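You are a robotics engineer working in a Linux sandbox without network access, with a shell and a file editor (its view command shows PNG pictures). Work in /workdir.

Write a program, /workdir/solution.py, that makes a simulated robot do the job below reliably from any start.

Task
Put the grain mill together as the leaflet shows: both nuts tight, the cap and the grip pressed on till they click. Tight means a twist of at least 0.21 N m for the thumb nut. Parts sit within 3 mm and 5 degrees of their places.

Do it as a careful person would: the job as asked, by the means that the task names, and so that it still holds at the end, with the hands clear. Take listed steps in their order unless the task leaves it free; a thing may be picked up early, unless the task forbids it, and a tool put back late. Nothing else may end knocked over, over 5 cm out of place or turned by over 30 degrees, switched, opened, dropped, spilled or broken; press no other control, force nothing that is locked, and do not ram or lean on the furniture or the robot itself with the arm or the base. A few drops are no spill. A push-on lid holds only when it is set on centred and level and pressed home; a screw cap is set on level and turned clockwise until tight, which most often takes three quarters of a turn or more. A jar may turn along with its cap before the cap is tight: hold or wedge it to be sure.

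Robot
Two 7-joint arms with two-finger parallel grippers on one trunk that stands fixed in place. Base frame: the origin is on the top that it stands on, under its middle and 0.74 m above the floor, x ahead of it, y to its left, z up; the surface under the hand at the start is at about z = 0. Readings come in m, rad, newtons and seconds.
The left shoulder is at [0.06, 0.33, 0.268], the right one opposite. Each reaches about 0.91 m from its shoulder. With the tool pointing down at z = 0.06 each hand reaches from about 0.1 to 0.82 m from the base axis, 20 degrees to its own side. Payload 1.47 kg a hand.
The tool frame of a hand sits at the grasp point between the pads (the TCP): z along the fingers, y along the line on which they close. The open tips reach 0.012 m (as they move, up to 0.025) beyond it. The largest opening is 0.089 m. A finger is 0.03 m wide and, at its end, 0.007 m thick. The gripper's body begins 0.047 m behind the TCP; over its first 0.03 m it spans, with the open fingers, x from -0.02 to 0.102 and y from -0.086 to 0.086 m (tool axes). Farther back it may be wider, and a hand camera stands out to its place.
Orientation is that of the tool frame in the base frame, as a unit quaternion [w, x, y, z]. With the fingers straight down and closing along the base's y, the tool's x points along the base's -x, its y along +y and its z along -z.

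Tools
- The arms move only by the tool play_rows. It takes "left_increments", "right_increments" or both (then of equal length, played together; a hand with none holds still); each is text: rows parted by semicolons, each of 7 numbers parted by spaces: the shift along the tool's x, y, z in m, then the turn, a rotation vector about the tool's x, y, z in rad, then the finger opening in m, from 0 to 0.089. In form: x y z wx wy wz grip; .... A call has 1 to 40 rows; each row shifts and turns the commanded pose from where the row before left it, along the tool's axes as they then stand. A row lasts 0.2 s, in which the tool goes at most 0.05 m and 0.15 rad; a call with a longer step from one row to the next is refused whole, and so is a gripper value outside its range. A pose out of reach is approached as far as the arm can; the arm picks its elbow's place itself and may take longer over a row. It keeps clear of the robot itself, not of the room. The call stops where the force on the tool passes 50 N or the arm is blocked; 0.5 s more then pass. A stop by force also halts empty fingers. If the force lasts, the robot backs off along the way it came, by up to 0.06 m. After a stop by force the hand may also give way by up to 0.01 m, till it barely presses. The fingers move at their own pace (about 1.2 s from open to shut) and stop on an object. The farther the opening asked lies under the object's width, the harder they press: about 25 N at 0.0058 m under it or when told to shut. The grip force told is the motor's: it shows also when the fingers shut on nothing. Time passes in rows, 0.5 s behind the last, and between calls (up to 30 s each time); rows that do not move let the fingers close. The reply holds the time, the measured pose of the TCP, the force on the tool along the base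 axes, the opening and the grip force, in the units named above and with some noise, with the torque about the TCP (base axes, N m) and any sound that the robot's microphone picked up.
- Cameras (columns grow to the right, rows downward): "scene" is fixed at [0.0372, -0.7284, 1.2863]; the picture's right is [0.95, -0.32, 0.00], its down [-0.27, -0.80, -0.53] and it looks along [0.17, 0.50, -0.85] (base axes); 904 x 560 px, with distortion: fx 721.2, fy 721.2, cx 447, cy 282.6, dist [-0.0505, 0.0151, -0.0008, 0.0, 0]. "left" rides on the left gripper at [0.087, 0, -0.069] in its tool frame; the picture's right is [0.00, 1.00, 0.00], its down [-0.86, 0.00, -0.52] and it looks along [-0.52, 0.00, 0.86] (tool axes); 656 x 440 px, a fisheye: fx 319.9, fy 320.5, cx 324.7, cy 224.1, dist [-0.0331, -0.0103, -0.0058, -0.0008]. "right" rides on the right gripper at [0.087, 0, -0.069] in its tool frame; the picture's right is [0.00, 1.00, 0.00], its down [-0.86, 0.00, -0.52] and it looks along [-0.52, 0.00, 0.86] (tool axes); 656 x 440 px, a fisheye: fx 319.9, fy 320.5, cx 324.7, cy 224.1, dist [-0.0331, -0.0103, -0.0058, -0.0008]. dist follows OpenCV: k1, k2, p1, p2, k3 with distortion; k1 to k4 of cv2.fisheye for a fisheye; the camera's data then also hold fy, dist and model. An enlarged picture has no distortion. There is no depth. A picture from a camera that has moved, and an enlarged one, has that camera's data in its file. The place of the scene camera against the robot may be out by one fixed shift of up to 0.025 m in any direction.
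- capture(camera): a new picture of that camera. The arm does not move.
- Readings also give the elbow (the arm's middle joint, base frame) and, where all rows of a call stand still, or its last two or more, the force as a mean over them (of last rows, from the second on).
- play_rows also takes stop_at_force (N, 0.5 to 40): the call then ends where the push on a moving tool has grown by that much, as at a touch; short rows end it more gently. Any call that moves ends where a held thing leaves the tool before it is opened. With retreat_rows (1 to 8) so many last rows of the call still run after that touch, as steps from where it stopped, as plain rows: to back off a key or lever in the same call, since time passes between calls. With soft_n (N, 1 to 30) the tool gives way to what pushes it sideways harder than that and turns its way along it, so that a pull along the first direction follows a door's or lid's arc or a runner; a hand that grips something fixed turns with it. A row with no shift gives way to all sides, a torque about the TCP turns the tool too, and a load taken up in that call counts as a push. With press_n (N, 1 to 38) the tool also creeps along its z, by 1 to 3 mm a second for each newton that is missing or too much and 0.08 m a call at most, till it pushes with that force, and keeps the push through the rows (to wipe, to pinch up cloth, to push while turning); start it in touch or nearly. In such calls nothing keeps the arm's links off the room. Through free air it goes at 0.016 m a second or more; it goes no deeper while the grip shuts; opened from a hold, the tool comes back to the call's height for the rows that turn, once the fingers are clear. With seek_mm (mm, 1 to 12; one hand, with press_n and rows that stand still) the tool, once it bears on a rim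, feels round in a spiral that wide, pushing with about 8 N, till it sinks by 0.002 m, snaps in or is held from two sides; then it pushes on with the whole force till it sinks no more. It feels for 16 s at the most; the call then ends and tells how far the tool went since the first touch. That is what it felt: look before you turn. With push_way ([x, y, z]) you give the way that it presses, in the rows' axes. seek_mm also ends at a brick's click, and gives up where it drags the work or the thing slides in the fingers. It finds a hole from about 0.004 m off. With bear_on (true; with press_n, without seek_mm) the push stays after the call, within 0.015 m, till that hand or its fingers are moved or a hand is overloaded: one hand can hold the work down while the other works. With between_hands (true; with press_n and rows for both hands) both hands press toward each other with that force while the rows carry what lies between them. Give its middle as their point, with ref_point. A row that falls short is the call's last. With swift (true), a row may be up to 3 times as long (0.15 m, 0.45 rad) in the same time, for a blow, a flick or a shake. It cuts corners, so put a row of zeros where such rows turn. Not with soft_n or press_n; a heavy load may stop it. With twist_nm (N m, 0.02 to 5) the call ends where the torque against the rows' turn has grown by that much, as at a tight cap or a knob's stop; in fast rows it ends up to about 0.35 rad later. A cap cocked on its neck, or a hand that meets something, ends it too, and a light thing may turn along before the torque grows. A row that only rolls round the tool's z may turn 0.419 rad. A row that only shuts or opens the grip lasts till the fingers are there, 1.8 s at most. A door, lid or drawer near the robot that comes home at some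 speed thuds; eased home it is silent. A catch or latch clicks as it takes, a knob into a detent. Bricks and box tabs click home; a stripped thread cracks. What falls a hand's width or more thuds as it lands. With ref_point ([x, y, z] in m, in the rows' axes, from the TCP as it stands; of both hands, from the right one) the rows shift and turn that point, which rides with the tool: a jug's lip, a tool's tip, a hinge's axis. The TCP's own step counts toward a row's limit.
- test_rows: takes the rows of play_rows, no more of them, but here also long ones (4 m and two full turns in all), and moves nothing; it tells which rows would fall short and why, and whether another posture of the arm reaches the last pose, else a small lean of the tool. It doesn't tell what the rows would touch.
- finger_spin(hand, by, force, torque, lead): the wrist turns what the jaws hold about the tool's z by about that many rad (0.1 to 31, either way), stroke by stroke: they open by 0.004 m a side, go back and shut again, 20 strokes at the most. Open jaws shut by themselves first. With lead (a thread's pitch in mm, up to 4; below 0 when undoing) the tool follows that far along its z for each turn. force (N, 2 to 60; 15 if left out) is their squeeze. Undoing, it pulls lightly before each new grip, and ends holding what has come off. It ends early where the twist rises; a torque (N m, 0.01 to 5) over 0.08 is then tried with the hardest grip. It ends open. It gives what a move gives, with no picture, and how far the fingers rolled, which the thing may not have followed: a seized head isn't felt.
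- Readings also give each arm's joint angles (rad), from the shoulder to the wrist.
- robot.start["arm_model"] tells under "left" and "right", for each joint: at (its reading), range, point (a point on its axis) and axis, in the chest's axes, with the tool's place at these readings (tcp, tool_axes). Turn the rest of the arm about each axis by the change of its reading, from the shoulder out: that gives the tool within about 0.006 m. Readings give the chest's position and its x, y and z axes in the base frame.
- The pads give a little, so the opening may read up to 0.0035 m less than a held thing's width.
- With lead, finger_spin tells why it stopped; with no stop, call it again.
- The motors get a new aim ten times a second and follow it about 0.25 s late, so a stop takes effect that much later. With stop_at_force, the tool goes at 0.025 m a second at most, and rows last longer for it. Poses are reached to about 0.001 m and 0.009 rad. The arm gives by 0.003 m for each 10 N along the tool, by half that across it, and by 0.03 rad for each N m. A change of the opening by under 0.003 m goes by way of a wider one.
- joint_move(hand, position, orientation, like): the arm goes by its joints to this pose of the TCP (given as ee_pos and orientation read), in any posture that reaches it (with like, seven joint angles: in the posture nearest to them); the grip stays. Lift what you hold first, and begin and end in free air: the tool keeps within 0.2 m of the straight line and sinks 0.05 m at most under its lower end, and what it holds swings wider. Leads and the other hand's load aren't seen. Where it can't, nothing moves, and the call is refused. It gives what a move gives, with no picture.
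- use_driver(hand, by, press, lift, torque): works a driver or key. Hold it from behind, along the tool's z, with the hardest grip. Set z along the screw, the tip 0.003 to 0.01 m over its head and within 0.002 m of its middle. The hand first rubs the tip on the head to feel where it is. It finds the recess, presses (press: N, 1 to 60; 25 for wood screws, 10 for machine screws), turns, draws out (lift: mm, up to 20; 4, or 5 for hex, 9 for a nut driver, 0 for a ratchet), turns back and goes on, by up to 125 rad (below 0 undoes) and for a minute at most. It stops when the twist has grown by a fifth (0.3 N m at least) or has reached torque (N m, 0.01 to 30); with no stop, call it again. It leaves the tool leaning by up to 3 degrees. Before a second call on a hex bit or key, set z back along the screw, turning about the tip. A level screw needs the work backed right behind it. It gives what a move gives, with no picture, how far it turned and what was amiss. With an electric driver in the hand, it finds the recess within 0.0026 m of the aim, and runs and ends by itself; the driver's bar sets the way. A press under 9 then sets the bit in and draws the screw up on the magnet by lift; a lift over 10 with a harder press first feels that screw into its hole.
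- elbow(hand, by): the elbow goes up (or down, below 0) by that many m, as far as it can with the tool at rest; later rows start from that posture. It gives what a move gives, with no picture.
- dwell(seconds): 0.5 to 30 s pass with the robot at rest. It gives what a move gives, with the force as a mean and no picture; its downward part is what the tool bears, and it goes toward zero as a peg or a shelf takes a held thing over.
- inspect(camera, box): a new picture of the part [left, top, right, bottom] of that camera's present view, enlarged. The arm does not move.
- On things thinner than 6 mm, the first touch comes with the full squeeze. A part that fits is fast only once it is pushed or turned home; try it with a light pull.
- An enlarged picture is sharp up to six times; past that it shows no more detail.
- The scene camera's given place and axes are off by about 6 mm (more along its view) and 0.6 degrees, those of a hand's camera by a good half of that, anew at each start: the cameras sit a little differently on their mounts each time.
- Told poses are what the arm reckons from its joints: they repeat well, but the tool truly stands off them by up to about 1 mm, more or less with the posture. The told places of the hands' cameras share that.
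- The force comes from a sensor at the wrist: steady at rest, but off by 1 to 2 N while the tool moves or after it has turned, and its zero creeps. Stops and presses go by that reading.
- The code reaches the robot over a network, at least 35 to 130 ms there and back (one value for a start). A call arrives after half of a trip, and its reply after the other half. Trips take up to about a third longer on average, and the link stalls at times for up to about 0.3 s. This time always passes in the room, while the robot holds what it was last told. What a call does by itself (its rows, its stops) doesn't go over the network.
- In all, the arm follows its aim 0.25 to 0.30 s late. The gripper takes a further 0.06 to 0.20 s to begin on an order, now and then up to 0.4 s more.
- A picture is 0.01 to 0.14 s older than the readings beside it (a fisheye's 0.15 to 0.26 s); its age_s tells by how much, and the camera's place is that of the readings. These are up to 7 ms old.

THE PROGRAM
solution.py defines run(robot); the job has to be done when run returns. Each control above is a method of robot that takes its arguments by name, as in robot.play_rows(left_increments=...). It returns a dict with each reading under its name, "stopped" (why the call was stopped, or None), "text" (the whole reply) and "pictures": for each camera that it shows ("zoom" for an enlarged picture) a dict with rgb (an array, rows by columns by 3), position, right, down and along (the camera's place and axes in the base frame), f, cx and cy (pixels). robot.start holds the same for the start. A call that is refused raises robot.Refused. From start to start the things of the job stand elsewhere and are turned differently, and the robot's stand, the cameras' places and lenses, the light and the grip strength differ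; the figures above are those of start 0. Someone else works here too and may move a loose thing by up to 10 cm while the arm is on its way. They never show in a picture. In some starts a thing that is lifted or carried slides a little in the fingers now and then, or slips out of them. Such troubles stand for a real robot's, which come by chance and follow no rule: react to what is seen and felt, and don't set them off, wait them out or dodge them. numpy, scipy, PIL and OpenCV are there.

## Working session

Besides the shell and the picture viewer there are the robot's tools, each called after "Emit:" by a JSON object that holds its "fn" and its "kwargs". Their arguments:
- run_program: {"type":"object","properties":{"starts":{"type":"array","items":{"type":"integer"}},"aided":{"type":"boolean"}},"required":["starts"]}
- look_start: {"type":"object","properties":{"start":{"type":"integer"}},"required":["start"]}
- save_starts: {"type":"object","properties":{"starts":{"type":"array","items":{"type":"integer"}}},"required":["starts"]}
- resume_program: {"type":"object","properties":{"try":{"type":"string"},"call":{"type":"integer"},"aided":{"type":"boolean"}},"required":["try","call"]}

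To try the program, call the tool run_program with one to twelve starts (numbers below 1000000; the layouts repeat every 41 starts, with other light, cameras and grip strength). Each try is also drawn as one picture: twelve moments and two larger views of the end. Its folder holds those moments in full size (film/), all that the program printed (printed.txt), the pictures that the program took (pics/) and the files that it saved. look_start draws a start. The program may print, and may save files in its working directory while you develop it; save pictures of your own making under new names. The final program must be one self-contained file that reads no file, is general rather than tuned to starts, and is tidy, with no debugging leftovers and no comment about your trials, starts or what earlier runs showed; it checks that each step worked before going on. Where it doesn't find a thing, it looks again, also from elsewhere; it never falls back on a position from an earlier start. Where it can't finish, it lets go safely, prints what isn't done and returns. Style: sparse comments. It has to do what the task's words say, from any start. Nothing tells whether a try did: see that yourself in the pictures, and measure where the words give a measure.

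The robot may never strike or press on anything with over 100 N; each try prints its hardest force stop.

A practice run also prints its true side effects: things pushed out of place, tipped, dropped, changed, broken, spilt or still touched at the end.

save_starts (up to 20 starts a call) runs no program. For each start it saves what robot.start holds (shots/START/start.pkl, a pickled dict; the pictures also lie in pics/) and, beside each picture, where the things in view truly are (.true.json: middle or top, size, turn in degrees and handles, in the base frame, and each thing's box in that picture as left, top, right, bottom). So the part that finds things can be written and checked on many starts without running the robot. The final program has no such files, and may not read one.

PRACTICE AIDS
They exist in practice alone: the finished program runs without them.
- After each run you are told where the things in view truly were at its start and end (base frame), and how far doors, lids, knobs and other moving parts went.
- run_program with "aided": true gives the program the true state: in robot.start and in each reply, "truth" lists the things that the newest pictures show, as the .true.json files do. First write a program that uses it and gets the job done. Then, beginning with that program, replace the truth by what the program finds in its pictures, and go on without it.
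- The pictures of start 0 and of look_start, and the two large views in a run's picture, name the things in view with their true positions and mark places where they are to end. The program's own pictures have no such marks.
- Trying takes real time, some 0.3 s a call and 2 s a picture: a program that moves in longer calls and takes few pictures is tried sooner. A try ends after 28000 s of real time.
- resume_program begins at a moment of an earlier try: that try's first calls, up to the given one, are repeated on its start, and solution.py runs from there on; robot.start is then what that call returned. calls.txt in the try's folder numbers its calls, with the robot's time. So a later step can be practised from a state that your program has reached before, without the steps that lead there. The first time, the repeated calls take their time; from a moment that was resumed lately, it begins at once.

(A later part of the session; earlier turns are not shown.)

```bash
cd /workdir && cat src/i_job.py
```

```text
# ---------------------------------------------------------------- the job

ON_SPINDLE = ('runner stone', 'feed worm', 'bridge bar', 'crank', 'spindle cap')
KEYED = ('runner stone', 'feed worm', 'crank')
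DRAWER_OUT, DRAWER_HALF = 123, 70  # how far the drawer stands out before the slot, and when it is let go
PITCH, STROKE = 1.25, 170          # of the nuts' thread, and of the hand that turns them
AWKWARD = 16                       # cost of a pick above which the part is first moved to a better spot
TRIES = 10


def picking_legs(hand, part, pose):
    hang = hand[2, 3] - part.bottom(pose)
    if part.name in RACK_PLACES:
        nears = [shift(z=45) @ hand]
    else:
        nears = [hand @ shift(z=-back) for back in ((45,) if lean(hand) > 165 else (45, 140))]
    return [[raised(near, CRUISE - 15 + hang), near, hand] for near in nears]


def fitting_legs(hand, part, pose):
    if part.name == 'meal drawer':
        ways = [[shift(45 * side, -DRAWER_OUT, 230), shift(45 * side, -DRAWER_OUT - 3, 20),
                 shift(3 * side, -DRAWER_OUT - abs(side), 0.8) @ turn(z=3 * side), shift(0, -DRAWER_HALF, 0.8)]
                for side in (0, -1, 1)]
        return [[pose @ step @ inv(pose) @ hand for step in way] for way in ways]
    near = shift(z=part.gates[0] + 28) @ hand
    strokes = [hand @ turn(z=STROKE * k / 2) for k in (-1, 0, 1, 0)] * (part.name == 'thumb nut')
    return [[raised(shift(z=45) @ near, CRUISE - 15 + hand[2, 3] - pose[2, 3]), near, hand, *strokes]]


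class Job:
    def __init__(self, robot):
        self.room = Room(robot)
        self.eyes = Eyes(self.room)
        self.snapped = set()

    def options(self, part, grasps, poses, make_legs):
        """For each arm and grasp, the best stance for the part at any of the poses."""
        room, obstacles, best = self.room, self.room.obstacles(part), {}
        mates = room.assembly() if room.on_course(part, poses[0]) else [room.rack] * (part.name in RACK_PLACES)
        cases = [(grasp, leg) for grasp in grasps for pose in poses for leg in make_legs(pose @ grasp.pose, part, pose)]
        costs = np.array([grasp.cost + room.crowding(leg, grasp.opening, obstacles) for grasp, leg in cases])
        for i in np.flatnonzero(costs < np.inf):
            grasp, leg = cases[i]
            costs[i] += room.scraping(leg, apply(inv(grasp.pose), part.shape.cloud[::2]), room.obstacles(part, *mates))
            costs[i] += norm(leg[1][:2, 3] - leg[2][:2, 3]) / 60
            costs[i] += 9 * (not mates and room.screened(leg[1], part.focus(leg[2] @ inv(grasp.pose)), obstacles))
        for arm in room.arms * bool(cases):
            for (grasp, _), stance in zip(cases, room.stances(arm, [leg for _, leg in cases], costs)):
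                if stance.cost < getattr(best.get((arm, grasp)), 'cost', np.inf):
                    best[arm, grasp] = stance
        return best

    def placings(self, part, grasps, make_legs=fitting_legs):
        return self.options(part, grasps, part.alike(self.room.seat(part)), make_legs)

    def plan(self, part, pose):
        """The grasp and the two stances with which one hand takes the part from pose and fits it, or None."""
        grasps = part.grasps
        if not upright(pose):
            grasps = part.turnings(pose) if part.name == 'spindle' else []
        picks, places = self.options(part, grasps, part.alike(pose), picking_legs), self.placings(part, grasps)
        plans = [(key[1], picks[key], places[key]) for key in picks if key in places]
        return min(plans, key=lambda plan: plan[1].cost + plan[2].cost, default=None)

    def workable(self, part, pose):
        if upright(pose) or part.name == 'spindle':
            return self.plan(part, pose)
        return self.options(part, part.turnings(pose), part.alike(pose), picking_legs)

    def free_spot(self, part, arm, grasp, choosy=True):
        """A stance for setting the part down where a hand can go on with it, or None."""
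        room = self.room
        front, left = room.corner
        spots = corners(np.arange(130, front - 130, 35), np.arange(left - 1080, left - 130, 35), (4,))
        space = distances(spots, [*room.obstacles(part), self.drawer_way()], 150) - part.shape.radius
        strain = abs(norm(spots[:, :2] - arm.chain.shoulder[:2], axis=1) - 380)
        order = np.argsort(ramp(strain, 60, 200) + ramp(space, 90, 20))
        fingers = apply(part.lying(0, 0, rest=grasp.rest) @ grasp.pose, gripper(grasp.opening).hull)
        lift = shift(z=np.clip(1 - fingers[:, 2].min(), 0, 6))
        for x, y, _ in spots[order][space[order] > 20][:24:3]:
            poses = [lift @ part.lying(x, y, yaw, grasp.rest) for yaw in range(0, 360, 20)]
            inward = [pose for pose in poses if pose[:2, 2] @ unit(arm.chain.shoulder[:2] - (x, y)) > 0.8]
            stance = self.options(part, [grasp], inward or poses, picking_legs).get((arm, grasp))
            if stance and (not choosy or self.workable(part, inv(lift) @ stance.leg[-1] @ inv(grasp.pose))):
                return stance

    def drawer_way(self):
        drawer = self.room.parts[0]
        return Shape().box(both(65), (-80 if drawer.fitted else -215, -65), (0, 60)), self.room.mill.pose

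    def move_aside(self, part, limit=np.inf):
        """Puts the part on a better spot, nearer to upright if it has fallen over. False if no hand can take it."""
        pose, picks = part.pose, {}
        if part.name != 'spindle':
            grasps = [*part.grasps, *part.holds] if upright(pose) else part.turnings(pose)
            picks = self.options(part, grasps, part.alike(pose), picking_legs)
        if not upright(pose) and all(stance.cost > 14 for stance in picks.values()):
            picks |= self.options(part, part.shiftings(pose), part.alike(pose), picking_legs)
        for (arm, grasp), start in sorted(picks.items(), key=lambda pick: pick[1].cost)[:12]:
            goal = start.cost < limit and self.free_spot(part, arm, grasp)
            if goal:
                self.pick(part, grasp, start)
                self.set_down(goal)
                return True
        return False

    def make_room(self, part):
        """Moves the part, or else the nearest of its neighbours."""
        cloud = apply(part.pose, part.shape.cloud)
        gaps = {other: distances(cloud, [(other.shape, other.pose)], 99).min() for other in self.room.loose()}
        neighbours = sorted((other for other in gaps if gaps[other] < 90 and other is not part), key=gaps.get)
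        if not any(map(self.move_aside, (part, *neighbours))):
            self.drag(part)

    def drag(self, part):
        """Draws the part away from what it lies against, with the shut fingers on top of it."""
        room, obstacles = self.room, self.room.obstacles(part)
        cloud, legs, costs = apply(part.pose, part.shape.cloud), [], []
        away = norm((cloud - part.focus(part.pose))[:, :2], axis=1)
        top = cloud[np.argmax(cloud[:, 2] - 0.4 * away)]
        if top[2] - part.bottom(part.pose) > 60:
            raise Trouble('no hand can take it')
        ways = sorted(ring(45, 0), key=lambda way: -distances(cloud + way / 2, obstacles, 30).mean())[:3]
        for way, yaw, tilt in itertools.product(ways, (0, 180), (0, -25, 25, -45)):
            hand = clasp(0, top[2] - 1, np.degrees(np.arctan2(way[1], way[0])) + yaw, tilt, *top[:2], inset=0)
            hand = shift(*6 * unit(way) * (not tilt)) @ hand
            legs.append([raised(hand, CRUISE), hand, shift(*way) @ hand])
            costs.append(abs(tilt) / 5 + room.crowding(legs[-1], 0, obstacles))
        stance = cheapest([stance for arm in room.arms for stance in room.stances(arm, legs, costs)])
        arm, (_, start, end) = room.go(stance), stance.leg
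        arm.set_grip(0)
        arm.move(shift(z=25) @ start)
        arm.move(shift(z=-3) @ start, step=2, stop_at_force=3)
        arm.press(4, between(arm.aim, end @ inv(start) @ arm.aim, 3))
        arm.move(shift(z=45) @ arm.aim, step=10)
        raise Lost('it lies where no hand can take it')

    def set_down(self, stance):
        arm, part = self.room.go(stance), stance.arm.load
        self.eyes.sight_load(arm)
        pose = stance.leg[-1] @ inv(arm.grasp.pose)
        hand = pose @ inv(arm.hold)
        arm.move(shift(z=30) @ stance.leg[1])
        arm.move(stance.leg[1], shift(z=5) @ hand, shift(z=-3) @ hand, step=(5, 5, 1), stop_at_force=4)
        if norm(arm.pose[:3, 3] - hand[:3, 3]) > 6:
            raise Lost('something lies on the spot that was meant for it')
        self.release(arm)
        part.pose = shift(z=-part.bottom(pose)) @ pose
        arm.retreat()

    def take(self, part, grasp, stance):
        """Comes down to the part, looking at it twice, and grips it."""
        room, arm = self.room, self.room.go(stance)
        top, near, planned = stance.leg
        part.pose, approach = part.nearest(part.pose, planned @ inv(grasp.pose)), inv(planned) @ near
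        with contextlib.suppress(Lost):
            self.eyes.track(arm, part)
        hand = part.pose @ grasp.pose
        if room.crowding([top, hand @ approach, hand], grasp.opening, room.obstacles(part)) == np.inf:
            raise Trouble('the hand cannot get at it')
        if norm(rotvec(inv(planned) @ hand)) < 20:
            arm.grip = grasp.opening
            arm.move(hand @ approach)
            self.eyes.track(arm, part)
        hand = part.pose @ grasp.pose
        if norm(rotvec(inv(planned) @ hand)) >= 20:
            raise Trouble('it has been turned')
        if not arm.move(hand @ shift(*6 * unit(approach[:3, 3])), hand, step=(5, 1.5), stop_at_force=6):
            if norm(arm.pose[:3, 3] - hand[:3, 3]) > 3:
                raise Lost('the fingers met something on their way to it')
            arm.move(shift(z=1) @ arm.aim)
        arm.set_grip(grasp.width - 12)
        if not -4.2 < arm.width - grasp.width < 3:
            raise Lost('the fingers did not close on it')
        part.last = part.pose
        arm.load, arm.grasp, arm.hold, arm.clamp = part, grasp, inv(grasp.pose), arm.width

    def pick(self, part, grasp, stance):
        self.take(part, grasp, stance)
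        top, near, hand = stance.leg
        stance.arm.move(stance.arm.aim @ inv(hand) @ near, top, step=(8, 35))

    def release(self, arm):
        arm.load = None
        arm.set_grip(arm.clamp + 12)
        arm.move(arm.aim @ shift(z=-45), step=10)

    def course(self, part, seat):
        """Gives the part's pose at each height over its seat, to suit how its mate stands."""
        room, aside, twisted = self.room, np.zeros(3), 0.0
        if part.name in ON_SPINDLE:
            spindle = room.part('spindle').pose
            aside = (apply(spindle, (0, 0, 159)) - seat[:3, 3]) * (1, 1, 0)
            twisted = wrap(heading(spindle) - heading(seat), 90) * (part.name in KEYED)
        if part.name == 'crank grip':
            seat = shift(*apply(room.part('crank').pose, (75, 0, 43)) - (0, 0, 17) - seat[:3, 3]) @ seat
        return lambda height: (shift(*aside * ramp(height - part.gates[0], -30, -12))
                               @ seat @ shift(z=height) @ turn(z=twisted))

    def line_up(self, part, stance):
        """Comes down to just over the mate, measuring it and the held part. Gives the part's course."""
        room, eyes, arm = self.room, self.eyes, stance.arm
        way_round = part.nearest(UPRIGHT, inv(room.seat(part)) @ stance.leg[-1] @ inv(arm.grasp.pose))
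        mouth = apply(room.seat(part), (0, 0, part.gates[0] - 10))
        views = [arm.zoom(apply(room.mill.pose, (0, 0, 100)), 125)]
        mate = room.part('crank' if part.name == 'crank grip' else 'spindle')
        loose = part.name in (*ON_SPINDLE, 'crank grip')
        if loose:
            views.append(arm.zoom(mouth, 45))
        eyes.sight_load(arm)
        arm.move(room.seat(part) @ way_round @ shift(z=part.gates[0] + 28) @ inv(arm.hold))
        views.append(arm.zoom(mouth, 110 if part.shape.radius > 50 and not loose else 50))
        eyes.sight_mill(arm, views)
        if loose:
            eyes.sight_fitted(mate, views, (0.3, 0.3, 0.3, 0.7, 0.7, 2))
        eyes.sight_load(arm)
        return self.course(part, room.seat(part) @ way_round)

    def sink(self, arm, part, course):
        """Lowers the part along its course till it touches. Gives its height over the seat."""
        heights = [max(-2, self.height(arm, course))]
        while heights[-1] > -2.5:
            slow = any(-3.5 < heights[-1] - gate < 6 for gate in (*part.gates, 0))
            heights.append(heights[-1] - (1.2 if slow else 4))
        arm.follow([course(h) @ inv(arm.hold) for h in heights[1:]], stop_at_force=5)
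        return self.height(arm, course)

    def height(self, arm, course):
        return (arm.pose @ arm.hold)[2, 3] - course(0)[2, 3]

    def lower(self, arm, part, course, goal=1.5):
        """Works the part down over its mate till it is no higher than goal."""
        if self.sink(arm, part, course) < goal:
            return
        for attempt in range(0 if part.name == 'spindle' else 4):
            self.eyes.sight_load(arm, wide=False)
            if attempt % 2 and part.period:
                swings = 5 * np.sin(np.linspace(0, 2 * np.pi, 17))
                arm.press(4, [arm.aim @ arm.hold @ turn(z=angle) @ inv(arm.hold) for angle in swings])
            elif self.height(arm, course) > goal:
                arm.press(8, seek_mm=3)
            if self.sink(arm, part, course) < goal + 1.5:
                return
        for aside in np.vstack([np.zeros(3), ring(2, 0, n=6), ring(3.6, 0, n=10)]):
            arm.move(shift(z=4) @ arm.aim)
            self.eyes.sight_load(arm, wide=False)
            arm.move(shift(*aside) @ course(self.height(arm, course)) @ inv(arm.hold), step=1, stop_at_force=8)
            if self.sink(arm, part, lambda height: shift(*aside) @ course(height)) < goal + 1.5:
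                return
        raise Trouble('it does not go down to its seat')

    def insert(self, arm, part, course):
        self.lower(arm, part, course)
        self.release(arm)

    def slide_in(self, stance):
        """Sets the drawer on the apron and slides it half-way into its slot."""
        room, eyes, arm = self.room, self.eyes, stance.arm
        way = [inv(room.mill.pose) @ hand @ arm.hold for hand in stance.leg[1:]]
        eyes.sight_mill(arm, [arm.zoom(apply(room.mill.pose, (0, 0, 100)), 125)])
        eyes.sight_load(arm)
        arm.move(shift(z=55) @ room.mill.pose @ way[0] @ inv(arm.hold))
        eyes.sight_load(arm)
        over, mouth, inside = (room.mill.pose @ pose @ inv(arm.hold) for pose in way)
        if not arm.move(over, step=5, stop_at_force=6):
            raise Lost('something lies before the slot')
        for aside, up in itertools.product((0, 1.8, -1.8), (0, -1.2, 1.2)):
            offset = shift(*aside * room.mill.pose[:2, 0], up)
            arm.move(offset @ mouth, step=3, stop_at_force=10)
            if arm.move(offset @ inside, step=3, stop_at_force=6):
                self.release(arm)
                return arm.retreat()
        raise Trouble('it does not go into the slot')

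    def push_stances(self, drawer):
        """Ways to push the drawer home: by its tab, or with shut fingers against the tab's end."""
        room, seat = self.room, self.room.seat(drawer)
        pushes = leaning(0, 26, (0, -25, 25, -45, 45), (0, 180), 3, y=-83.6 - 7, inset=1)
        pushes += leaning(0, 20, (0,), both(90), y=-83.6 - 15) + leaning(7.8, 13, (0,), both(90), y=-82)
        starts = [seat @ shift(0, -DRAWER_HALF - 11 * (not push.width)) @ push.pose for push in pushes]
        legs = [[raised(start, CRUISE), start, seat @ push.pose] for push, start in zip(pushes, starts)]
        costs = [push.cost + room.crowding(leg, push.opening, room.obstacles(drawer))
                 for push, leg in zip(pushes, legs)]
        return {stance: push for arm in room.arms for stance, push in zip(room.stances(arm, legs, costs), pushes)}

    def push_home(self, drawer):
        room, seat, pushes = self.room, self.room.seat(drawer), self.push_stances(drawer)
        stance = cheapest(pushes)
        arm = room.go(stance)
        start, end = arm.base @ inv(room.mill.pose) @ stance.leg[1:]
        arm.grip = pushes[stance].opening * bool(pushes[stance].width)
        arm.move(shift(z=35) @ start)
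        if not arm.move(start, step=5, stop_at_force=6):
            raise Lost('the fingers met something on their way to its tab')
        arm.set_grip(0)
        unhindered = arm.move(*(shift(*far * seat[:3, 1]) @ end for far in (-9, 5)), step=(5, 1), stop_at_force=8)
        short = (end - arm.pose)[:3, 3] @ seat[:3, 1]
        arm.set_grip(pushes[stance].opening * bool(pushes[stance].width))
        arm.move(*(shift(*-8 * seat[:2, 1], up) @ arm.aim for up in (0, 45)), step=10)
        if unhindered or short > 9:
            raise Trouble('it did not go in to its stop')
        drawer.pose = seat
        self.confirm(arm, drawer, 2.5)

    def stroke(self, arm, part, course, sweep, step, torque):
        """Takes a new grip on the nut and turns it. True if its resistance rose to the torque."""
        height = max(0, part.pose[2, 3] - course(0)[2, 3])
        middle = course(height + 1.5) @ arm.grasp.pose
        arm.set_grip(arm.clamp + 8)
        arm.roll(-sweep / 2 - heading(inv(middle) @ arm.aim))
        arm.move(middle @ turn(z=-sweep / 2))
        idle = arm.torque
        arm.set_grip(arm.clamp - 8)
        resisted = not arm.roll(sweep, step, PITCH * (height > 0), twist_nm=max(0.15, torque + idle - arm.torque))
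        part.pose = course(height - PITCH * (heading(inv(middle) @ arm.pose) + sweep / 2) / 360)
        return resisted

    def screw_on(self, arm, part, course):
        self.lower(arm, part, course, part.gates[-1] + 1.5)
        part.pose, arm.load = course(min(self.height(arm, course), part.gates[-1])), None
        stroke, torque, tight = functools.partial(self.stroke, arm, part, course), 0.3, 0
        for count in range(1, 31):
            if not stroke(STROKE, 22, 0.15):
                continue
            if part.pose[2, 3] - course(0)[2, 3] < 4:
                tight += sum(stroke(60, 1.5, torque) for _ in range(2))
                if tight >= 2:
                    return self.release(arm)
                torque = max(0.225, torque - 0.02)
            elif stroke(60, 1.5, 0.15):
                for _ in range(count + 1):
                    stroke(-STROKE, 12, 1.0)
                raise Trouble('it jams on the thread')
        raise Trouble('it does not get tight')

    def click_on(self, arm, part, course):
        """Sets the part on, then presses on its top with shut fingers till it snaps."""
        arm.heard = ''
        self.lower(arm, part, course, 5)
        over = arm.aim @ shift(z=-45)
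        top = shift(*course(part.shape.high[2] + tip_reach(0))[:3, 3] - over[:3, 3]) @ over
        self.release(arm)
        arm.set_grip(0)
        arm.move(shift(z=7) @ top, shift(z=-3) @ top, step=(5, 1), stop_at_force=4)
        for force in (14, 22, 32):
            arm.press(force, [arm.aim] * 6)
            if 'snap' in arm.heard:
                self.snapped.add(part)
                break
        arm.move(over, step=10)
        arm.set_grip(OPEN)
        part.pose = course(0)
        if part not in self.snapped:
            raise Trouble('it does not click')

    def confirm(self, arm, part, tolerance=4.5):
        """Backs away and checks in pictures that the part sits in its place."""
        room, eyes, expected = self.room, self.eyes, part.pose
        views = [eyes.close_up(arm, part, expected)]
        arm.move(raised(shift(z=40) @ arm.aim, CRUISE))
        arm.set_grip(OPEN)
        for side in (None, 180, 90, 270):
            arm = eyes.look_at(part.focus(expected), 200, side) if side else arm
            views.append(eyes.close_up(arm, part, expected))
            score = eyes.sight_fitted(part, views[-2:])
            off, part.pose = inv(room.seat(part)) @ part.pose, expected
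            if score > LIKELY and norm(off[:3, 3]) < tolerance and lean(off) < 4:
                part.pose, part.fitted = room.seat(part) @ turn(z=heading(off)), True
                return
        raise Lost('it is not in its place')

    def fetch(self, part):
        """Takes the part up, moving things aside if need be. Gives the stance for fitting it."""
        arm = self.room.active
        if arm.load is part:
            return cheapest([stance for stance in self.placings(part, [arm.grasp]).values() if stance.arm is arm])
        for _ in range(5):
            plan = self.plan(part, part.pose)
            if not plan:
                self.make_room(part)
            elif plan[1].cost < AWKWARD or not self.move_aside(part, plan[1].cost - 5):
                self.pick(part, *plan[:2])
                return plan[2]
        raise Trouble('no hand can take it to its place')

    def fit_drawer(self, drawer):
        room = self.room
        if not room.on_course(drawer, drawer.pose):
            for part in room.loose():
                in_the_way = distances(apply(part.pose, part.shape.cloud), [self.drawer_way()], 1).min() < 0
                if in_the_way and part is not drawer:
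                    self.move_aside(part)
            goal = self.fetch(drawer)
            room.go(goal)
            self.slide_in(goal)
        self.push_home(drawer)

    def fit_part(self, part):
        room = self.room
        if part.name == 'meal drawer':
            return self.fit_drawer(part)
        if part in room.loose() and room.on_course(part, part.pose):
            grasps = {stance: key[1] for key, stance in self.placings(part, part.grasps, picking_legs).items()}
            goal = cheapest(grasps)
            self.take(part, grasps[goal], goal)
            course = self.course(part, part.nearest(room.seat(part), part.pose))
        else:
            goal = self.fetch(part)
            room.go(goal)
            course = self.line_up(part, goal)
        methods = {'thumb nut': self.screw_on, 'spindle cap': self.click_on, 'crank grip': self.click_on}
        methods.get(part.name, self.insert)(goal.arm, part, course)
        self.confirm(goal.arm, part)

    def let_go(self, keep=None):
        """Draws the working hand back and sets down what it holds."""
        room, arm = self.room, self.room.active
        if not arm.load:
            arm.set_grip(arm.width + 12)
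        arm.retreat()
        part = arm.load
        if part and part is not keep:
            origins = [] if room.on_course(part, part.last) else [arm.grasp]
            back = self.options(part, origins, part.alike(part.last), picking_legs).get((arm, arm.grasp))
            self.set_down(cheapest(filter(None, [back or self.free_spot(part, arm, arm.grasp, False)])))
        if not arm.load:
            arm.set_grip(OPEN)

    def recover(self, part, trouble):
        spot = self.room.active.pose[:3, 3]
        self.room.dead_ends.append(self.room.stance)
        self.let_go(keep=part if part.name == 'spindle' else None)
        if isinstance(trouble, Lost) and not self.room.active.load:
            self.eyes.review(spot)

    def assemble(self):
        for part in self.room.parts:
            trouble = None
            for _ in range(TRIES):
                try:
                    if trouble:
                        self.recover(part, trouble)
                    if part.pose is None:
                        raise Lost('it was not found')
                    self.fit_part(part)
                    break
                except Trouble as error:
                    trouble = error
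            else:
                raise Trouble(f'{part.name}: {trouble}')


def run(robot):
    job = Job(robot)
    room = job.room
    try:
        job.eyes.explore()
        job.assemble()
    except (Trouble, robot.Refused) as trouble:
        print(f'Stopped ({trouble}). Not fitted:', ', '.join(part.name for part in room.parts if not part.fitted))
        with contextlib.suppress(Trouble, robot.Refused):
            job.let_go()
    with contextlib.suppress(Trouble):
        room.go(room.rest(room.active))
```

```bash
cd /workdir && cat src/e_kin.py src/f_arm.py src/g_room.py
```

```text
# ---------------------------------------------------------------- kinematics

class Chain:
    """An arm's joints. All methods work on batches."""

    def __init__(self, start, side):
        model = start['arm_model'][side]
        chest = shift(*np.multiply(start['chest position'], 1000))
        self.at = np.array(model['at'])
        self.low, self.high = np.array(model['range']).T
        self.axes = unit(np.array(model['axis']))
        self.points = apply(chest, np.multiply(model['point'], 1000))
        self.tool = chest @ shift(*np.multiply(model['tcp'], 1000))
        self.tool[:3, :3] = np.transpose(model['tool_axes'])
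        self.skews = np.array([np.cross(np.eye(3), a) for a in self.axes])
        self.shoulder = self.points[0]

    def links(self, q):
        d = (np.atleast_2d(q) - self.at)[:, :, None, None]
        steps = np.tile(np.eye(4), (len(d), 7, 1, 1))
        steps[..., :3, :3] += np.sin(d) * self.skews + (1 - np.cos(d)) * (self.skews @ self.skews)
        steps[..., :3, 3] = self.points - (steps[..., :3, :3] @ self.points[:, :, None])[..., 0]
        for i in range(1, 7):
            steps[:, i] = steps[:, i - 1] @ steps[:, i]
        return steps

    def forward(self, q):
        """The tool's pose, and each joint's point and axis."""
        links = self.links(q)
        points = (links[..., :3, :3] @ self.points[:, :, None])[..., 0] + links[..., :3, 3]
        return links[:, 6] @ self.tool, points, (links[..., :3, :3] @ self.axes[:, :, None])[..., 0]

    def solve(self, poses, q, rounds=25, keep_swivel=True):
        """Joint angles near q for the poses, and how far (rad) they are from a limit; -1 if out of reach."""
        q = np.array(q, float)
        for _ in range(rounds):
            tool, points, axes = self.forward(q)
            spin = Rotation.from_matrix(poses[:, :3, :3] @ tool[:, :3, :3].transpose(0, 2, 1)).as_rotvec()
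            error = np.c_[(poses[:, :3, 3] - tool[:, :3, 3]) / 300, spin]
            J = np.concatenate([np.cross(axes, tool[:, None, :3, 3] - points) / 300, axes], 2)
            J[:, 2] *= not keep_swivel
            step = (J @ np.linalg.solve(J.transpose(0, 2, 1) @ J + 1e-3 * np.eye(6), error[..., None]))[..., 0]
            q += step / np.maximum(1, abs(step).max(1, keepdims=True) / 0.4)
            q[:, 3] = q[:, 3].clip(0.5, 3.4)
        q[:, ::2] = wrap(q[:, ::2], 2 * np.pi)
        room = np.minimum(np.minimum(q - self.low, self.high - q).min(1), q[:, 3] - 0.6)
        return q, np.where(abs(error).max(1) < 2e-3, room, -1)

    def postures(self, poses, swivel):
        """Elbow-up solutions with the third joint set to swivel."""
        sign = np.sign(self.axes[0, 2])
        wrist = poses[:, :3, 3] - 247 * poses[:, :3, 2] - self.shoulder
        bearing = np.arctan2(wrist[:, 1], wrist[:, 0])
        q = np.tile([0, -0.1, 0, 2.1, 0, 1.1, 0], (len(poses), 1))
        q[:, 0], q[:, 2] = sign * bearing - swivel, swivel
        q[:, 6] = sign * (bearing - np.arctan2(poses[:, 1, 1], poses[:, 0, 1]) - np.pi / 2)
        return self.solve(poses, q)


# ---------------------------------------------------------------- the arms

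class Lost(Trouble):
    """A part is not where it was thought to be."""


# link, centre in the zero posture (from the right shoulder) and radius of the balls that fill an arm
LINK_BALLS = np.array([
    (0, 0, 0, 0, 56), (1, 0, 72, 0, 56), (1, 0, 72, 80, 55), (1, 0, 20, 150, 55), (2, 0, -10, 215, 54),
    (2, 10, -50, 265, 54), (2, 52, -72, 293, 52), (3, 52, 0, 293, 52), (3, 10, -72, 340, 50),
    (3, -25, -55, 390, 48), (3, -25, 0, 395, 50), (3, -25, 0, 465, 48), (4, -25, -30, 530, 38),
    (4, -25, -58, 580, 36), (4, -25, -52, 635, 46), (5, -25, 10, 635, 50), (5, -101, 0, 625, 48),
    (5, -101, 0, 690, 45), (5, -101, 0, 725, 42)], float)
HAND_BALLS = np.array([(0, -45, -50, 45), (0, 45, -50, 45), (88, 0, -84, 24)], float)
BALL_RADII = np.r_[LINK_BALLS[:, 4], HAND_BALLS[:, 3]]


class Arm:
    """One arm: its readings, its camera and its plain moves."""

    def __init__(self, robot, side):
        self.robot, self.side, self.sign = robot, side, 1 if side == 'left' else -1
        self.chain = Chain(robot.start, side)
        self.load, self.grasp, self.hold, self.clamp, self.heard = None, None, None, None, ''
        self.read(robot.start)
        self.aim, self.grip, self.trail = self.pose.copy(), OPEN, []
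        self.mount, self.base = MOUNT.copy(), None
        self.lens = robot.start['pictures'][side]
        self.cast = colour_cast(self.lens['rgb'])
        self.ball_links = np.r_[LINK_BALLS[:, 0].astype(int), 6, 6, 6]
        zero = self.chain.links(np.zeros(7))[0]
        centres = [apply(inv(zero[link]), self.chain.shoulder + centre * (1, -self.sign, 1))
                   for link, centre in zip(self.ball_links, LINK_BALLS[:, 1:4])]
        self.ball_centres = np.vstack([centres, apply(self.chain.tool, HAND_BALLS[:, :3])])

    def balls(self, q):
        links = self.chain.links(q)[:, self.ball_links]
        return (links[..., :3, :3] @ self.ball_centres[:, :, None])[..., 0] + links[..., :3, 3]

    def read(self, reply):
        self.reply = reply
        self.pose = shift(*np.multiply(reply[self.side + '_ee_pos'], 1000))
        self.pose[:3, :3] = Rotation.from_quat(np.roll(reply[self.side + '_orientation'], -1)).as_matrix()
        self.q = np.array(reply[self.side + '_joint angles'])
        self.width = 1000 * reply[self.side + '_grip_width']
        self.force = np.array(reply[self.side + '_contact_force'])
        self.torque = reply[self.side + '_ft_torque'][2]
        self.heard += str(reply.get('heard', ''))

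    def capture(self):
        time.sleep(0.2)
        return View(self.robot.capture(camera=self.side)['pictures'][self.side], self)

    def zoom(self, point, radius):
        local = apply(inv(self.pose @ self.mount), point)
        size = np.array(self.lens['rgb'].shape[1::-1])
        half = np.clip(self.lens['f'] * np.arctan2(radius, norm(local)), 40, size[0] / 2)
        half = np.minimum(half, size / 2)
        centre = project(self.lens, local).clip(half, size - half)
        time.sleep(0.2)
        box = [int(v) for v in (*(centre - half), *(centre + half))]
        return View(self.robot.inspect(camera=self.side, box=box)['pictures']['zoom'], self)

    def arrive(self, aim):
        """Notes where a call has left the hand, and whether it still has its load."""
        miss, give = self.pose[:3, 3] - aim[:3, 3], 0.8 + 0.3 * norm(self.force)
        self.aim = shift(*miss - miss.clip(-give, give)) @ aim if norm(miss) < 5 else self.pose.copy()
        if self.load:
            self.load.pose = self.pose @ self.hold
            if abs(self.width - self.clamp) > 3 or 'left the tool' in str(self.reply['stopped']):
                self.load.pose = None
                self.load.lose()
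                self.load = None
                raise Lost('it slipped out of the fingers')

    def rows(self, poses):
        steps = [inv(a) @ b for a, b in zip([self.aim, *poses], poses)]
        rows = [(*step[:3, 3] / 1000, *np.radians(rotvec(step)), self.grip / 1000) for step in steps]
        return {self.side + '_increments': ';'.join(' '.join(f'{value:.6f}' for value in row) for row in rows)}

    def line(self, goals, step):
        poses = [self.aim]
        for goal, length in zip(goals, np.broadcast_to(step, len(goals))):
            poses += between(poses[-1], goal, length)
        return poses[1:]

    def reaches(self, *goals):
        return 'fall short' not in self.robot.test_rows(**self.rows(self.line(goals, 30)[:40]))['text']

    def play(self, poses, **options):
        """Plays one row to each pose. False if a touch that was waited for ended the call."""
        self.trail.append(self.aim)
        self.read(self.robot.play_rows(**self.rows(poses), **options))
        stopped = self.reply['stopped']
        if 'press_n' in options or stopped and 'twist_nm' in options:
            self.arrive(self.pose.copy())
        elif stopped:
            self.arrive(min([self.aim, *self.line(poses, 0.2)], key=lambda pose: norm(pose - self.pose)))
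        else:
            self.arrive(poses[-1])
        short = 'out of reach' in self.reply['text'] and norm(self.pose - poses[-1]) > 5
        if short or (stopped and not options):
            raise Trouble(f'the {self.side} arm was held up')
        return not stopped

    def move(self, *goals, step=35.0, **options):
        return self.follow(self.line(goals, step), **options)

    def follow(self, poses, **options):
        first = (len(poses) - 1) % 40 + 1
        return all(self.play(poses[max(0, end - 40):end], **options) for end in range(first, len(poses) + 1, 40))

    def retreat(self):
        """Goes back up the way it came down."""
        for pose in self.trail[::-1]:
            if pose[2, 3] > self.aim[2, 3] - 2 and norm(pose[:3, 3] - self.aim[:3, 3]) > 5:
                self.move(pose, step=12 if self.load else 25)
        self.trail = []

        self.grip = float(np.clip(opening, 0, OPEN))
        self.play([self.aim])

    def press(self, force, poses=None, **options):
        """Pushes straight down while it goes through the poses."""
        self.play(poses or [self.aim] * 4, press_n=force, push_way=(-self.aim[2, :3]).tolist(), **options)

    def roll(self, angle, step=22.0, pitch=0.0, **options):
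        angles = np.linspace(0, angle, max(1, int(np.ceil(abs(angle) / step))) + 1)[1:]
        return self.play([self.aim @ shift(z=pitch * a / 360) @ turn(z=a) for a in angles], **options)

    def swing(self, pose, q):
        quaternion = np.roll(Rotation.from_matrix(pose[:3, :3]).as_quat(), 1)
        try:
            self.read(self.robot.joint_move(hand=self.side, position=(pose[:3, 3] / 1000).tolist(),
                                            orientation=quaternion.tolist(), like=q.tolist()))
        except self.robot.Refused:
            return False
        self.trail = []
        self.arrive(self.pose.copy() if self.reply['stopped'] else pose)
        if self.reply['stopped']:
            raise Trouble(f'the {self.side} arm was held up')
        return True


def between(start, goal, step):
    """Poses along the straight way, at most step and 8 degrees apart."""
    way, spin = goal[:3, 3] - start[:3, 3], rotvec(inv(start) @ goal)
    n = int(max(1, np.ceil(norm(way) / step), np.ceil(norm(spin) / 8)))
    return [shift(*way * k) @ start @ turn(*spin * k) for k in np.arange(1, n + 1) / n]


# ---------------------------------------------------------------- the room

SWIVELS = np.array([0, 0.3, -0.3, 0.6, -0.6, 1, -1])
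CRUISE = 275  # height of the tool between two places


def distances(points, obstacles, limit):
    """How far each point is from the nearest obstacle, up to limit."""
    nearest = np.full(len(points), float(limit))
    low, high = points.min(0), points.max(0)
    for shape, pose in obstacles:
        middle = apply(pose, shape.middle)
        if norm(middle - middle.clip(low, high)) < shape.radius + limit:
            local = (points - pose[:3, 3]) @ pose[:3, :3]
            near = np.maximum(shape.low - local, local - shape.high).max(1) < nearest
            if near.any():
                nearest[near] = np.minimum(nearest[near], shape.distance(local[near]))
    return nearest


def robot_stand(arms):
    pole = Shape().drum(50, 0, 85).box((-135, 65), both(30), (80, 102))
    shapes = [pole.solid(np.vstack([ring(20, 100), ring(20, 900, -143)]))]
    for x, y, _ in (arm.chain.shoulder for arm in arms):
        shapes.append(Shape().drum(64, 0, 12, x, y).drum(48, 12, 215, x, y)
                      .box((x - 85, x), (y - 25, y + 25), (0, 70)))
    return [(shape, np.eye(4)) for shape in shapes]


def keep_out(arms):
    """The zones round its own stand into which the robot refuses to put a hand."""
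    column, clamp = Shape().drum(68, 0, 180).drum(96, 180, 340), Shape().box((-145, 76), both(41), (70, 113))
    return [(clamp, np.eye(4)), *((column, shift(*arm.chain.shoulder[:2])) for arm in arms)]


def raised(pose, height):
    return shift(z=max(0.0, height - pose[2, 3])) @ pose


@dataclass(eq=False)
class Stance:
    """A way down to a piece of work: tool poses from the highest on, and the joint angles at the highest."""
    cost: float
    arm: Arm
    leg: np.ndarray
    q: np.ndarray


def cheapest(stances):
    best = min(stances, key=lambda stance: stance.cost, default=None)
    if best is None or best.cost == np.inf:
        raise Trouble('no free way to it')
    return best


class Room:
    """What stands where, and the arms' ways among it."""

    def __init__(self, robot):
        self.arms = [Arm(robot, side) for side in ('left', 'right')]
        self.mill, self.rack = make_mill(), make_rack()
        self.parts = [make_drawer(), make_bush(), make_bed(), make_spindle(), make_runner(), make_worm(),
                      make_case(), make_hopper(), *map(make_pillar, RODS), make_bridge(), *map(make_nut, RODS),
                      make_crank(), make_cap(), make_grip()]
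        self.fixtures, self.keep_out = robot_stand(self.arms), keep_out(self.arms)
        self.corner, self.random = np.array([2000.0, 2000.0]), np.random.default_rng(0)
        self.active, self.stance, self.dead_ends = self.arms[0], None, []

    def part(self, name):
        return next(part for part in self.parts if part.name == name)

    def seat(self, part):
        crank = self.part('crank')
        swung = heading(crank.pose) - heading(self.mill.pose) if part.name == 'crank grip' and crank.fitted else 0
        return self.mill.pose @ turn(z=swung) @ part.seat

    def on_course(self, part, pose):
        """True if the part, at this pose, is on its seat or has begun to go onto it."""
        if part.seat is None:
            return False
        x, y, z = (inv(self.seat(part)) @ pose)[:3, 3]
        if part.name == 'meal drawer':
            return abs(x) < 6 and -105 < y < 5 and abs(z) < 5
        return np.hypot(x, y) < 6 and -5 < z < part.gates[0] + 3 and lean(pose) < 10

    def assembly(self):
        return [self.mill, *(part for part in self.parts if part.fitted)]

    def loose(self):
        held = [arm.load for arm in self.arms]
        return [part for part in self.parts if part.pose is not None and not part.fitted and part not in held]

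    def obstacles(self, *ignored):
        ignored += tuple(arm.load for arm in self.arms)
        return self.fixtures + [(thing.shape, thing.pose) for thing in (self.mill, self.rack, *self.parts)
                                if thing.pose is not None and thing not in ignored]

    def floor(self, point):
        """The height of the table, rack or mill under the point."""
        heights = np.array([0, 8, DECK])
        ground = [(thing.shape, thing.pose) for thing in (self.mill, self.rack) if thing.pose is not None]
        return heights[np.sum(distances(corners(*point[:2, None], (4, 50)), ground, 1) < 0)]

    def other(self, arm):
        return self.arms[arm is self.arms[0]]

    def rest(self, arm):
        """Where the arm waits while the other one works."""
        x, y, _ = arm.chain.shoulder
        out = min(250 * arm.sign, self.corner[1] - 160 - y)
        pose = hand_at((x + 210, y + out, 460 - 0.25 * abs(out)), 180)
        return Stance(0, arm, pose[None], arm.chain.postures(pose[None], 0)[0][0])

    def hand_gaps(self, tools, cloud, obstacles, limit=15):
        points = np.vstack([apply(tool, cloud) for tool in tools])
        return distances(points, obstacles, limit).reshape(len(tools), -1).min(1)

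    def arm_gaps(self, arm, q, other_q):
        """For each posture, the gap between the arm's links and all else."""
        balls, others = arm.balls(q), self.other(arm).balls(other_q)[0]
        gaps = distances(balls[:, 2:-3].reshape(-1, 3), self.obstacles(), 130).reshape(len(balls), -1)
        gaps = np.minimum(gaps, balls[:, 2:-3, 2]) - BALL_RADII[2:-3]
        mutual = norm(balls[:, :, None] - others, axis=3) - BALL_RADII - BALL_RADII[:, None]
        own = norm(balls[:, 14:, None] - balls[:, None, :4], axis=3) - BALL_RADII[:4] - BALL_RADII[14:, None]
        return np.min([gaps.min(1), mutual.min((1, 2)) - 25, own.min((1, 2)) - 35], axis=0)

    def stances(self, arm, legs, costs=0.0):
        """For each leg, the best posture in which the arm can follow it."""
        legs, costs = np.array(legs), np.zeros(len(legs)) + costs
        for tried in self.dead_ends:
            apart = norm((legs[:, -1] - tried.leg[-1]) * (60, 60, 60, 1), axis=(1, 2))
            costs += 8 * ramp(apart, 60, 20) * (tried.arm is arm)
        stances = [Stance(np.inf, arm, leg, None) for leg in legs]
        open_legs = np.flatnonzero(costs < np.inf)
        if not len(open_legs):
            return stances
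        poses, swivel = np.repeat(legs[open_legs], len(SWIVELS), 0), np.tile(SWIVELS, len(open_legs))
        waiting = self.rest(self.other(arm)).q
        q, slack = arm.chain.postures(poses[:, -1], swivel)
        gap = self.arm_gaps(arm, q, waiting)
        rising = list(poses.swapaxes(0, 1))[-2::-1]
        if len(rising) > 1:
            rising[-1:] = np.linspace(*rising[-2:], 4)[1:]
        for pose in rising:
            lower, (q, more) = q, arm.chain.solve(pose, q, 10, keep_swivel=False)
            smooth = (abs(q - lower).max(1) < 2) & (abs(q - lower)[:, 4] < 0.9) & (abs(q[:, 4]) < 2)
            slack = np.minimum(slack, np.where(smooth, more, -1))
            gap = np.minimum(gap, self.arm_gaps(arm, q, waiting))
        wrist = poses[:, -1, :2, 3] - 247 * poses[:, -1, :2, 2] - arm.chain.shoulder[:2]
        cost = (1.5 * abs(swivel) + 0.15 * abs(q[:, 6]) + 4 * ramp(slack, 0.6, 0.1) + 4 * ramp(gap, 60, 10)
                + 3 * ramp(abs(norm(wrist, axis=1) - 390), 80, 350) + 4 * ramp(abs(q[:, :5:2]), 1.3, 2.5).sum(1))
        cost = np.where((slack > 0.08) & (gap > 10), cost, np.inf).reshape(len(open_legs), -1)
        for i, row, postures in zip(open_legs, cost, q.reshape(len(open_legs), -1, 7)):
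            stances[i] = Stance(costs[i] + row.min(), arm, legs[i], postures[row.argmin()])
        return stances

    def crowding(self, leg, opening, obstacles):
        """The cost of the hand's nearness to the obstacles along a leg."""
        cloud, obstacles = gripper(opening).cloud, obstacles + self.keep_out
        tools = (tool for upper, lower in zip(leg[-2::-1], leg[::-1]) for tool in between(lower, upper, 6))
        tool, least = leg[-1], 12 * (apply(leg[-1], cloud)[:, 2].min() > 0.3)
        while tool is not None and least > 0.3:
            gap = self.hand_gaps([tool], cloud, obstacles, 50)[0]
            tool, least = next(itertools.islice(tools, max(0, int(gap / 6)), None), None), min(least, gap)
        return 8 * ramp(least, 12, 0) ** 2 if least > 0.3 else np.inf

    def screened(self, hand, point, obstacles):
        """True if something stands between the hand's camera and the point."""
        return distances(np.linspace(apply(hand, MOUNT[:3, 3]), point, 40), obstacles, 1).min() < 0

    def scraping(self, leg, cloud, obstacles):
        """The same for a held part, which may touch things where the leg ends."""
        tools = [tool for upper, lower in zip(leg, leg[1:]) for tool in between(upper, lower, 18)]
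        gaps = self.hand_gaps(tools, cloud, obstacles, 30)
        cost = 3 * ramp(gaps.min(), 8, 0) + 3 * ramp(gaps[0], 30, 10)
        return cost if gaps.min() > min(1, gaps[-1] - 1) else np.inf

    def sweep(self, arm, start, goal):
        """Tool poses and joint angles of an even move of the joints."""
        count = int((abs(goal - start) * (1, 1, 1, 1, 0.6, 0.6, 0.25)).max() / 0.06) + 3
        q = np.linspace(start, goal, count)
        return arm.chain.forward(q)[0], q

    def clearances(self, arm, q):
        """For each posture in mid-air, the gaps round the hand, round the columns and round the links."""
        tools, cloud = arm.chain.forward(q)[0], gripper(round(arm.width)).cloud[::4]
        if arm.load:
            cloud = np.vstack([cloud, apply(arm.hold, arm.load.shape.cloud[::3])])
        low = (tools[:, 2, :3] @ cloud.T).min(1) + tools[:, 2, 3]
        return np.array([np.minimum(self.hand_gaps(tools, cloud, self.obstacles(), 40), low - 70),
                         self.hand_gaps(tools, cloud, self.keep_out, 25) + 15, self.arm_gaps(arm, q, self.other(arm).q)])

    def passable(self, arm, start, goal):
        clearances = self.clearances(arm, self.sweep(arm, start, goal)[1])
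        return all(gaps.min() > min(25, gaps[0] - 3, gaps[-1] - 3) for gaps in clearances)

    def route(self, arm, goal, detour=False):
        """Postures to pass on the way to goal: the shortest free path through a cloud of random ones."""
        if not detour and self.passable(arm, arm.q, goal):
            return []
        blend = self.random.uniform(-0.4, 1.4, (500, 1)).clip(0, 1)
        vias = arm.q + blend * (goal - arm.q) + self.random.normal(0, (0.6, 0.4, 0.4, 0.4, 0.3, 0.3, 0.3), (500, 7))
        vias = vias.clip(arm.chain.low + 0.15, arm.chain.high - 0.15)
        nodes = np.vstack([arm.q, goal, vias[(self.clearances(arm, vias) > 35).all(0) & (vias[:, 3] > 0.8)][:70]])
        lengths = (norm(nodes[:, None] - nodes, axis=2) + 0.5) ** 1.2
        lengths[0, 1] = lengths[1, 0] = np.inf
        free = functools.lru_cache(None)(lambda a, b: self.passable(arm, nodes[a], nodes[b]))
        for _ in range(600):
            following, path = dijkstra(lengths, indices=1, return_predecessors=True)[1], [0]
            while following[path[-1]] >= 0:
                path.append(following[path[-1]])
            blocked = [edge for edge in zip(path, path[1:]) if not free(*edge)]
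            if path[-1] == 1 and not blocked:
                return nodes[path[1:-1]]
            for a, b in blocked:
                lengths[a, b] = lengths[b, a] = np.inf
        raise Trouble(f'the {arm.side} arm finds no way')

    def swing(self, arm, goal, pose=None, splits=4):
        """Moves by the joints, in pieces short enough for the tool to keep near a straight line."""
        tools, q = self.sweep(arm, arm.q, goal)
        way = tools[:, :3, 3]
        bulge = norm(way - np.linspace(way[0], way[-1], len(way)), axis=1).max()
        straight = bulge < 130 and way[:, 2].min() > way[[0, -1], 2].min() - 30
        if straight and arm.swing(tools[-1] if pose is None else pose, goal):
            return True
        halves = (q[len(q) // 2], None), (goal, pose)
        return splits > 0 and all(self.swing(arm, *half, splits - 1) for half in halves)

    def travel(self, stance):
        arm = stance.arm
        if abs(arm.q - stance.q).max() < 0.1 and norm(arm.pose[:3, 3] - stance.leg[0][:3, 3]) < 3:
            return
        for attempt in range(4):
            route = self.route(arm, stance.q, attempt > 0)
            if all(self.swing(arm, q) for q in route) and self.swing(arm, stance.q, stance.leg[0]):
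                return
            arm.move(shift(z=30 * (arm.aim[2, 3] < 420)) @ arm.aim, stop_at_force=8)
        raise Trouble(f'the {arm.side} arm cannot go there')

    def go(self, stance):
        """Brings the stance's arm to the top of its leg, with the other one out of the way."""
        self.travel(self.rest(self.other(stance.arm)))
        self.active, self.stance = stance.arm, stance
        self.dead_ends.append(stance)
        self.travel(stance)
        if len(stance.leg) > 2 and not stance.arm.reaches(*stance.leg[1:], *stance.leg[1::-1]):
            raise Trouble('the hand cannot get there')
        return self.dead_ends.pop().arm
```

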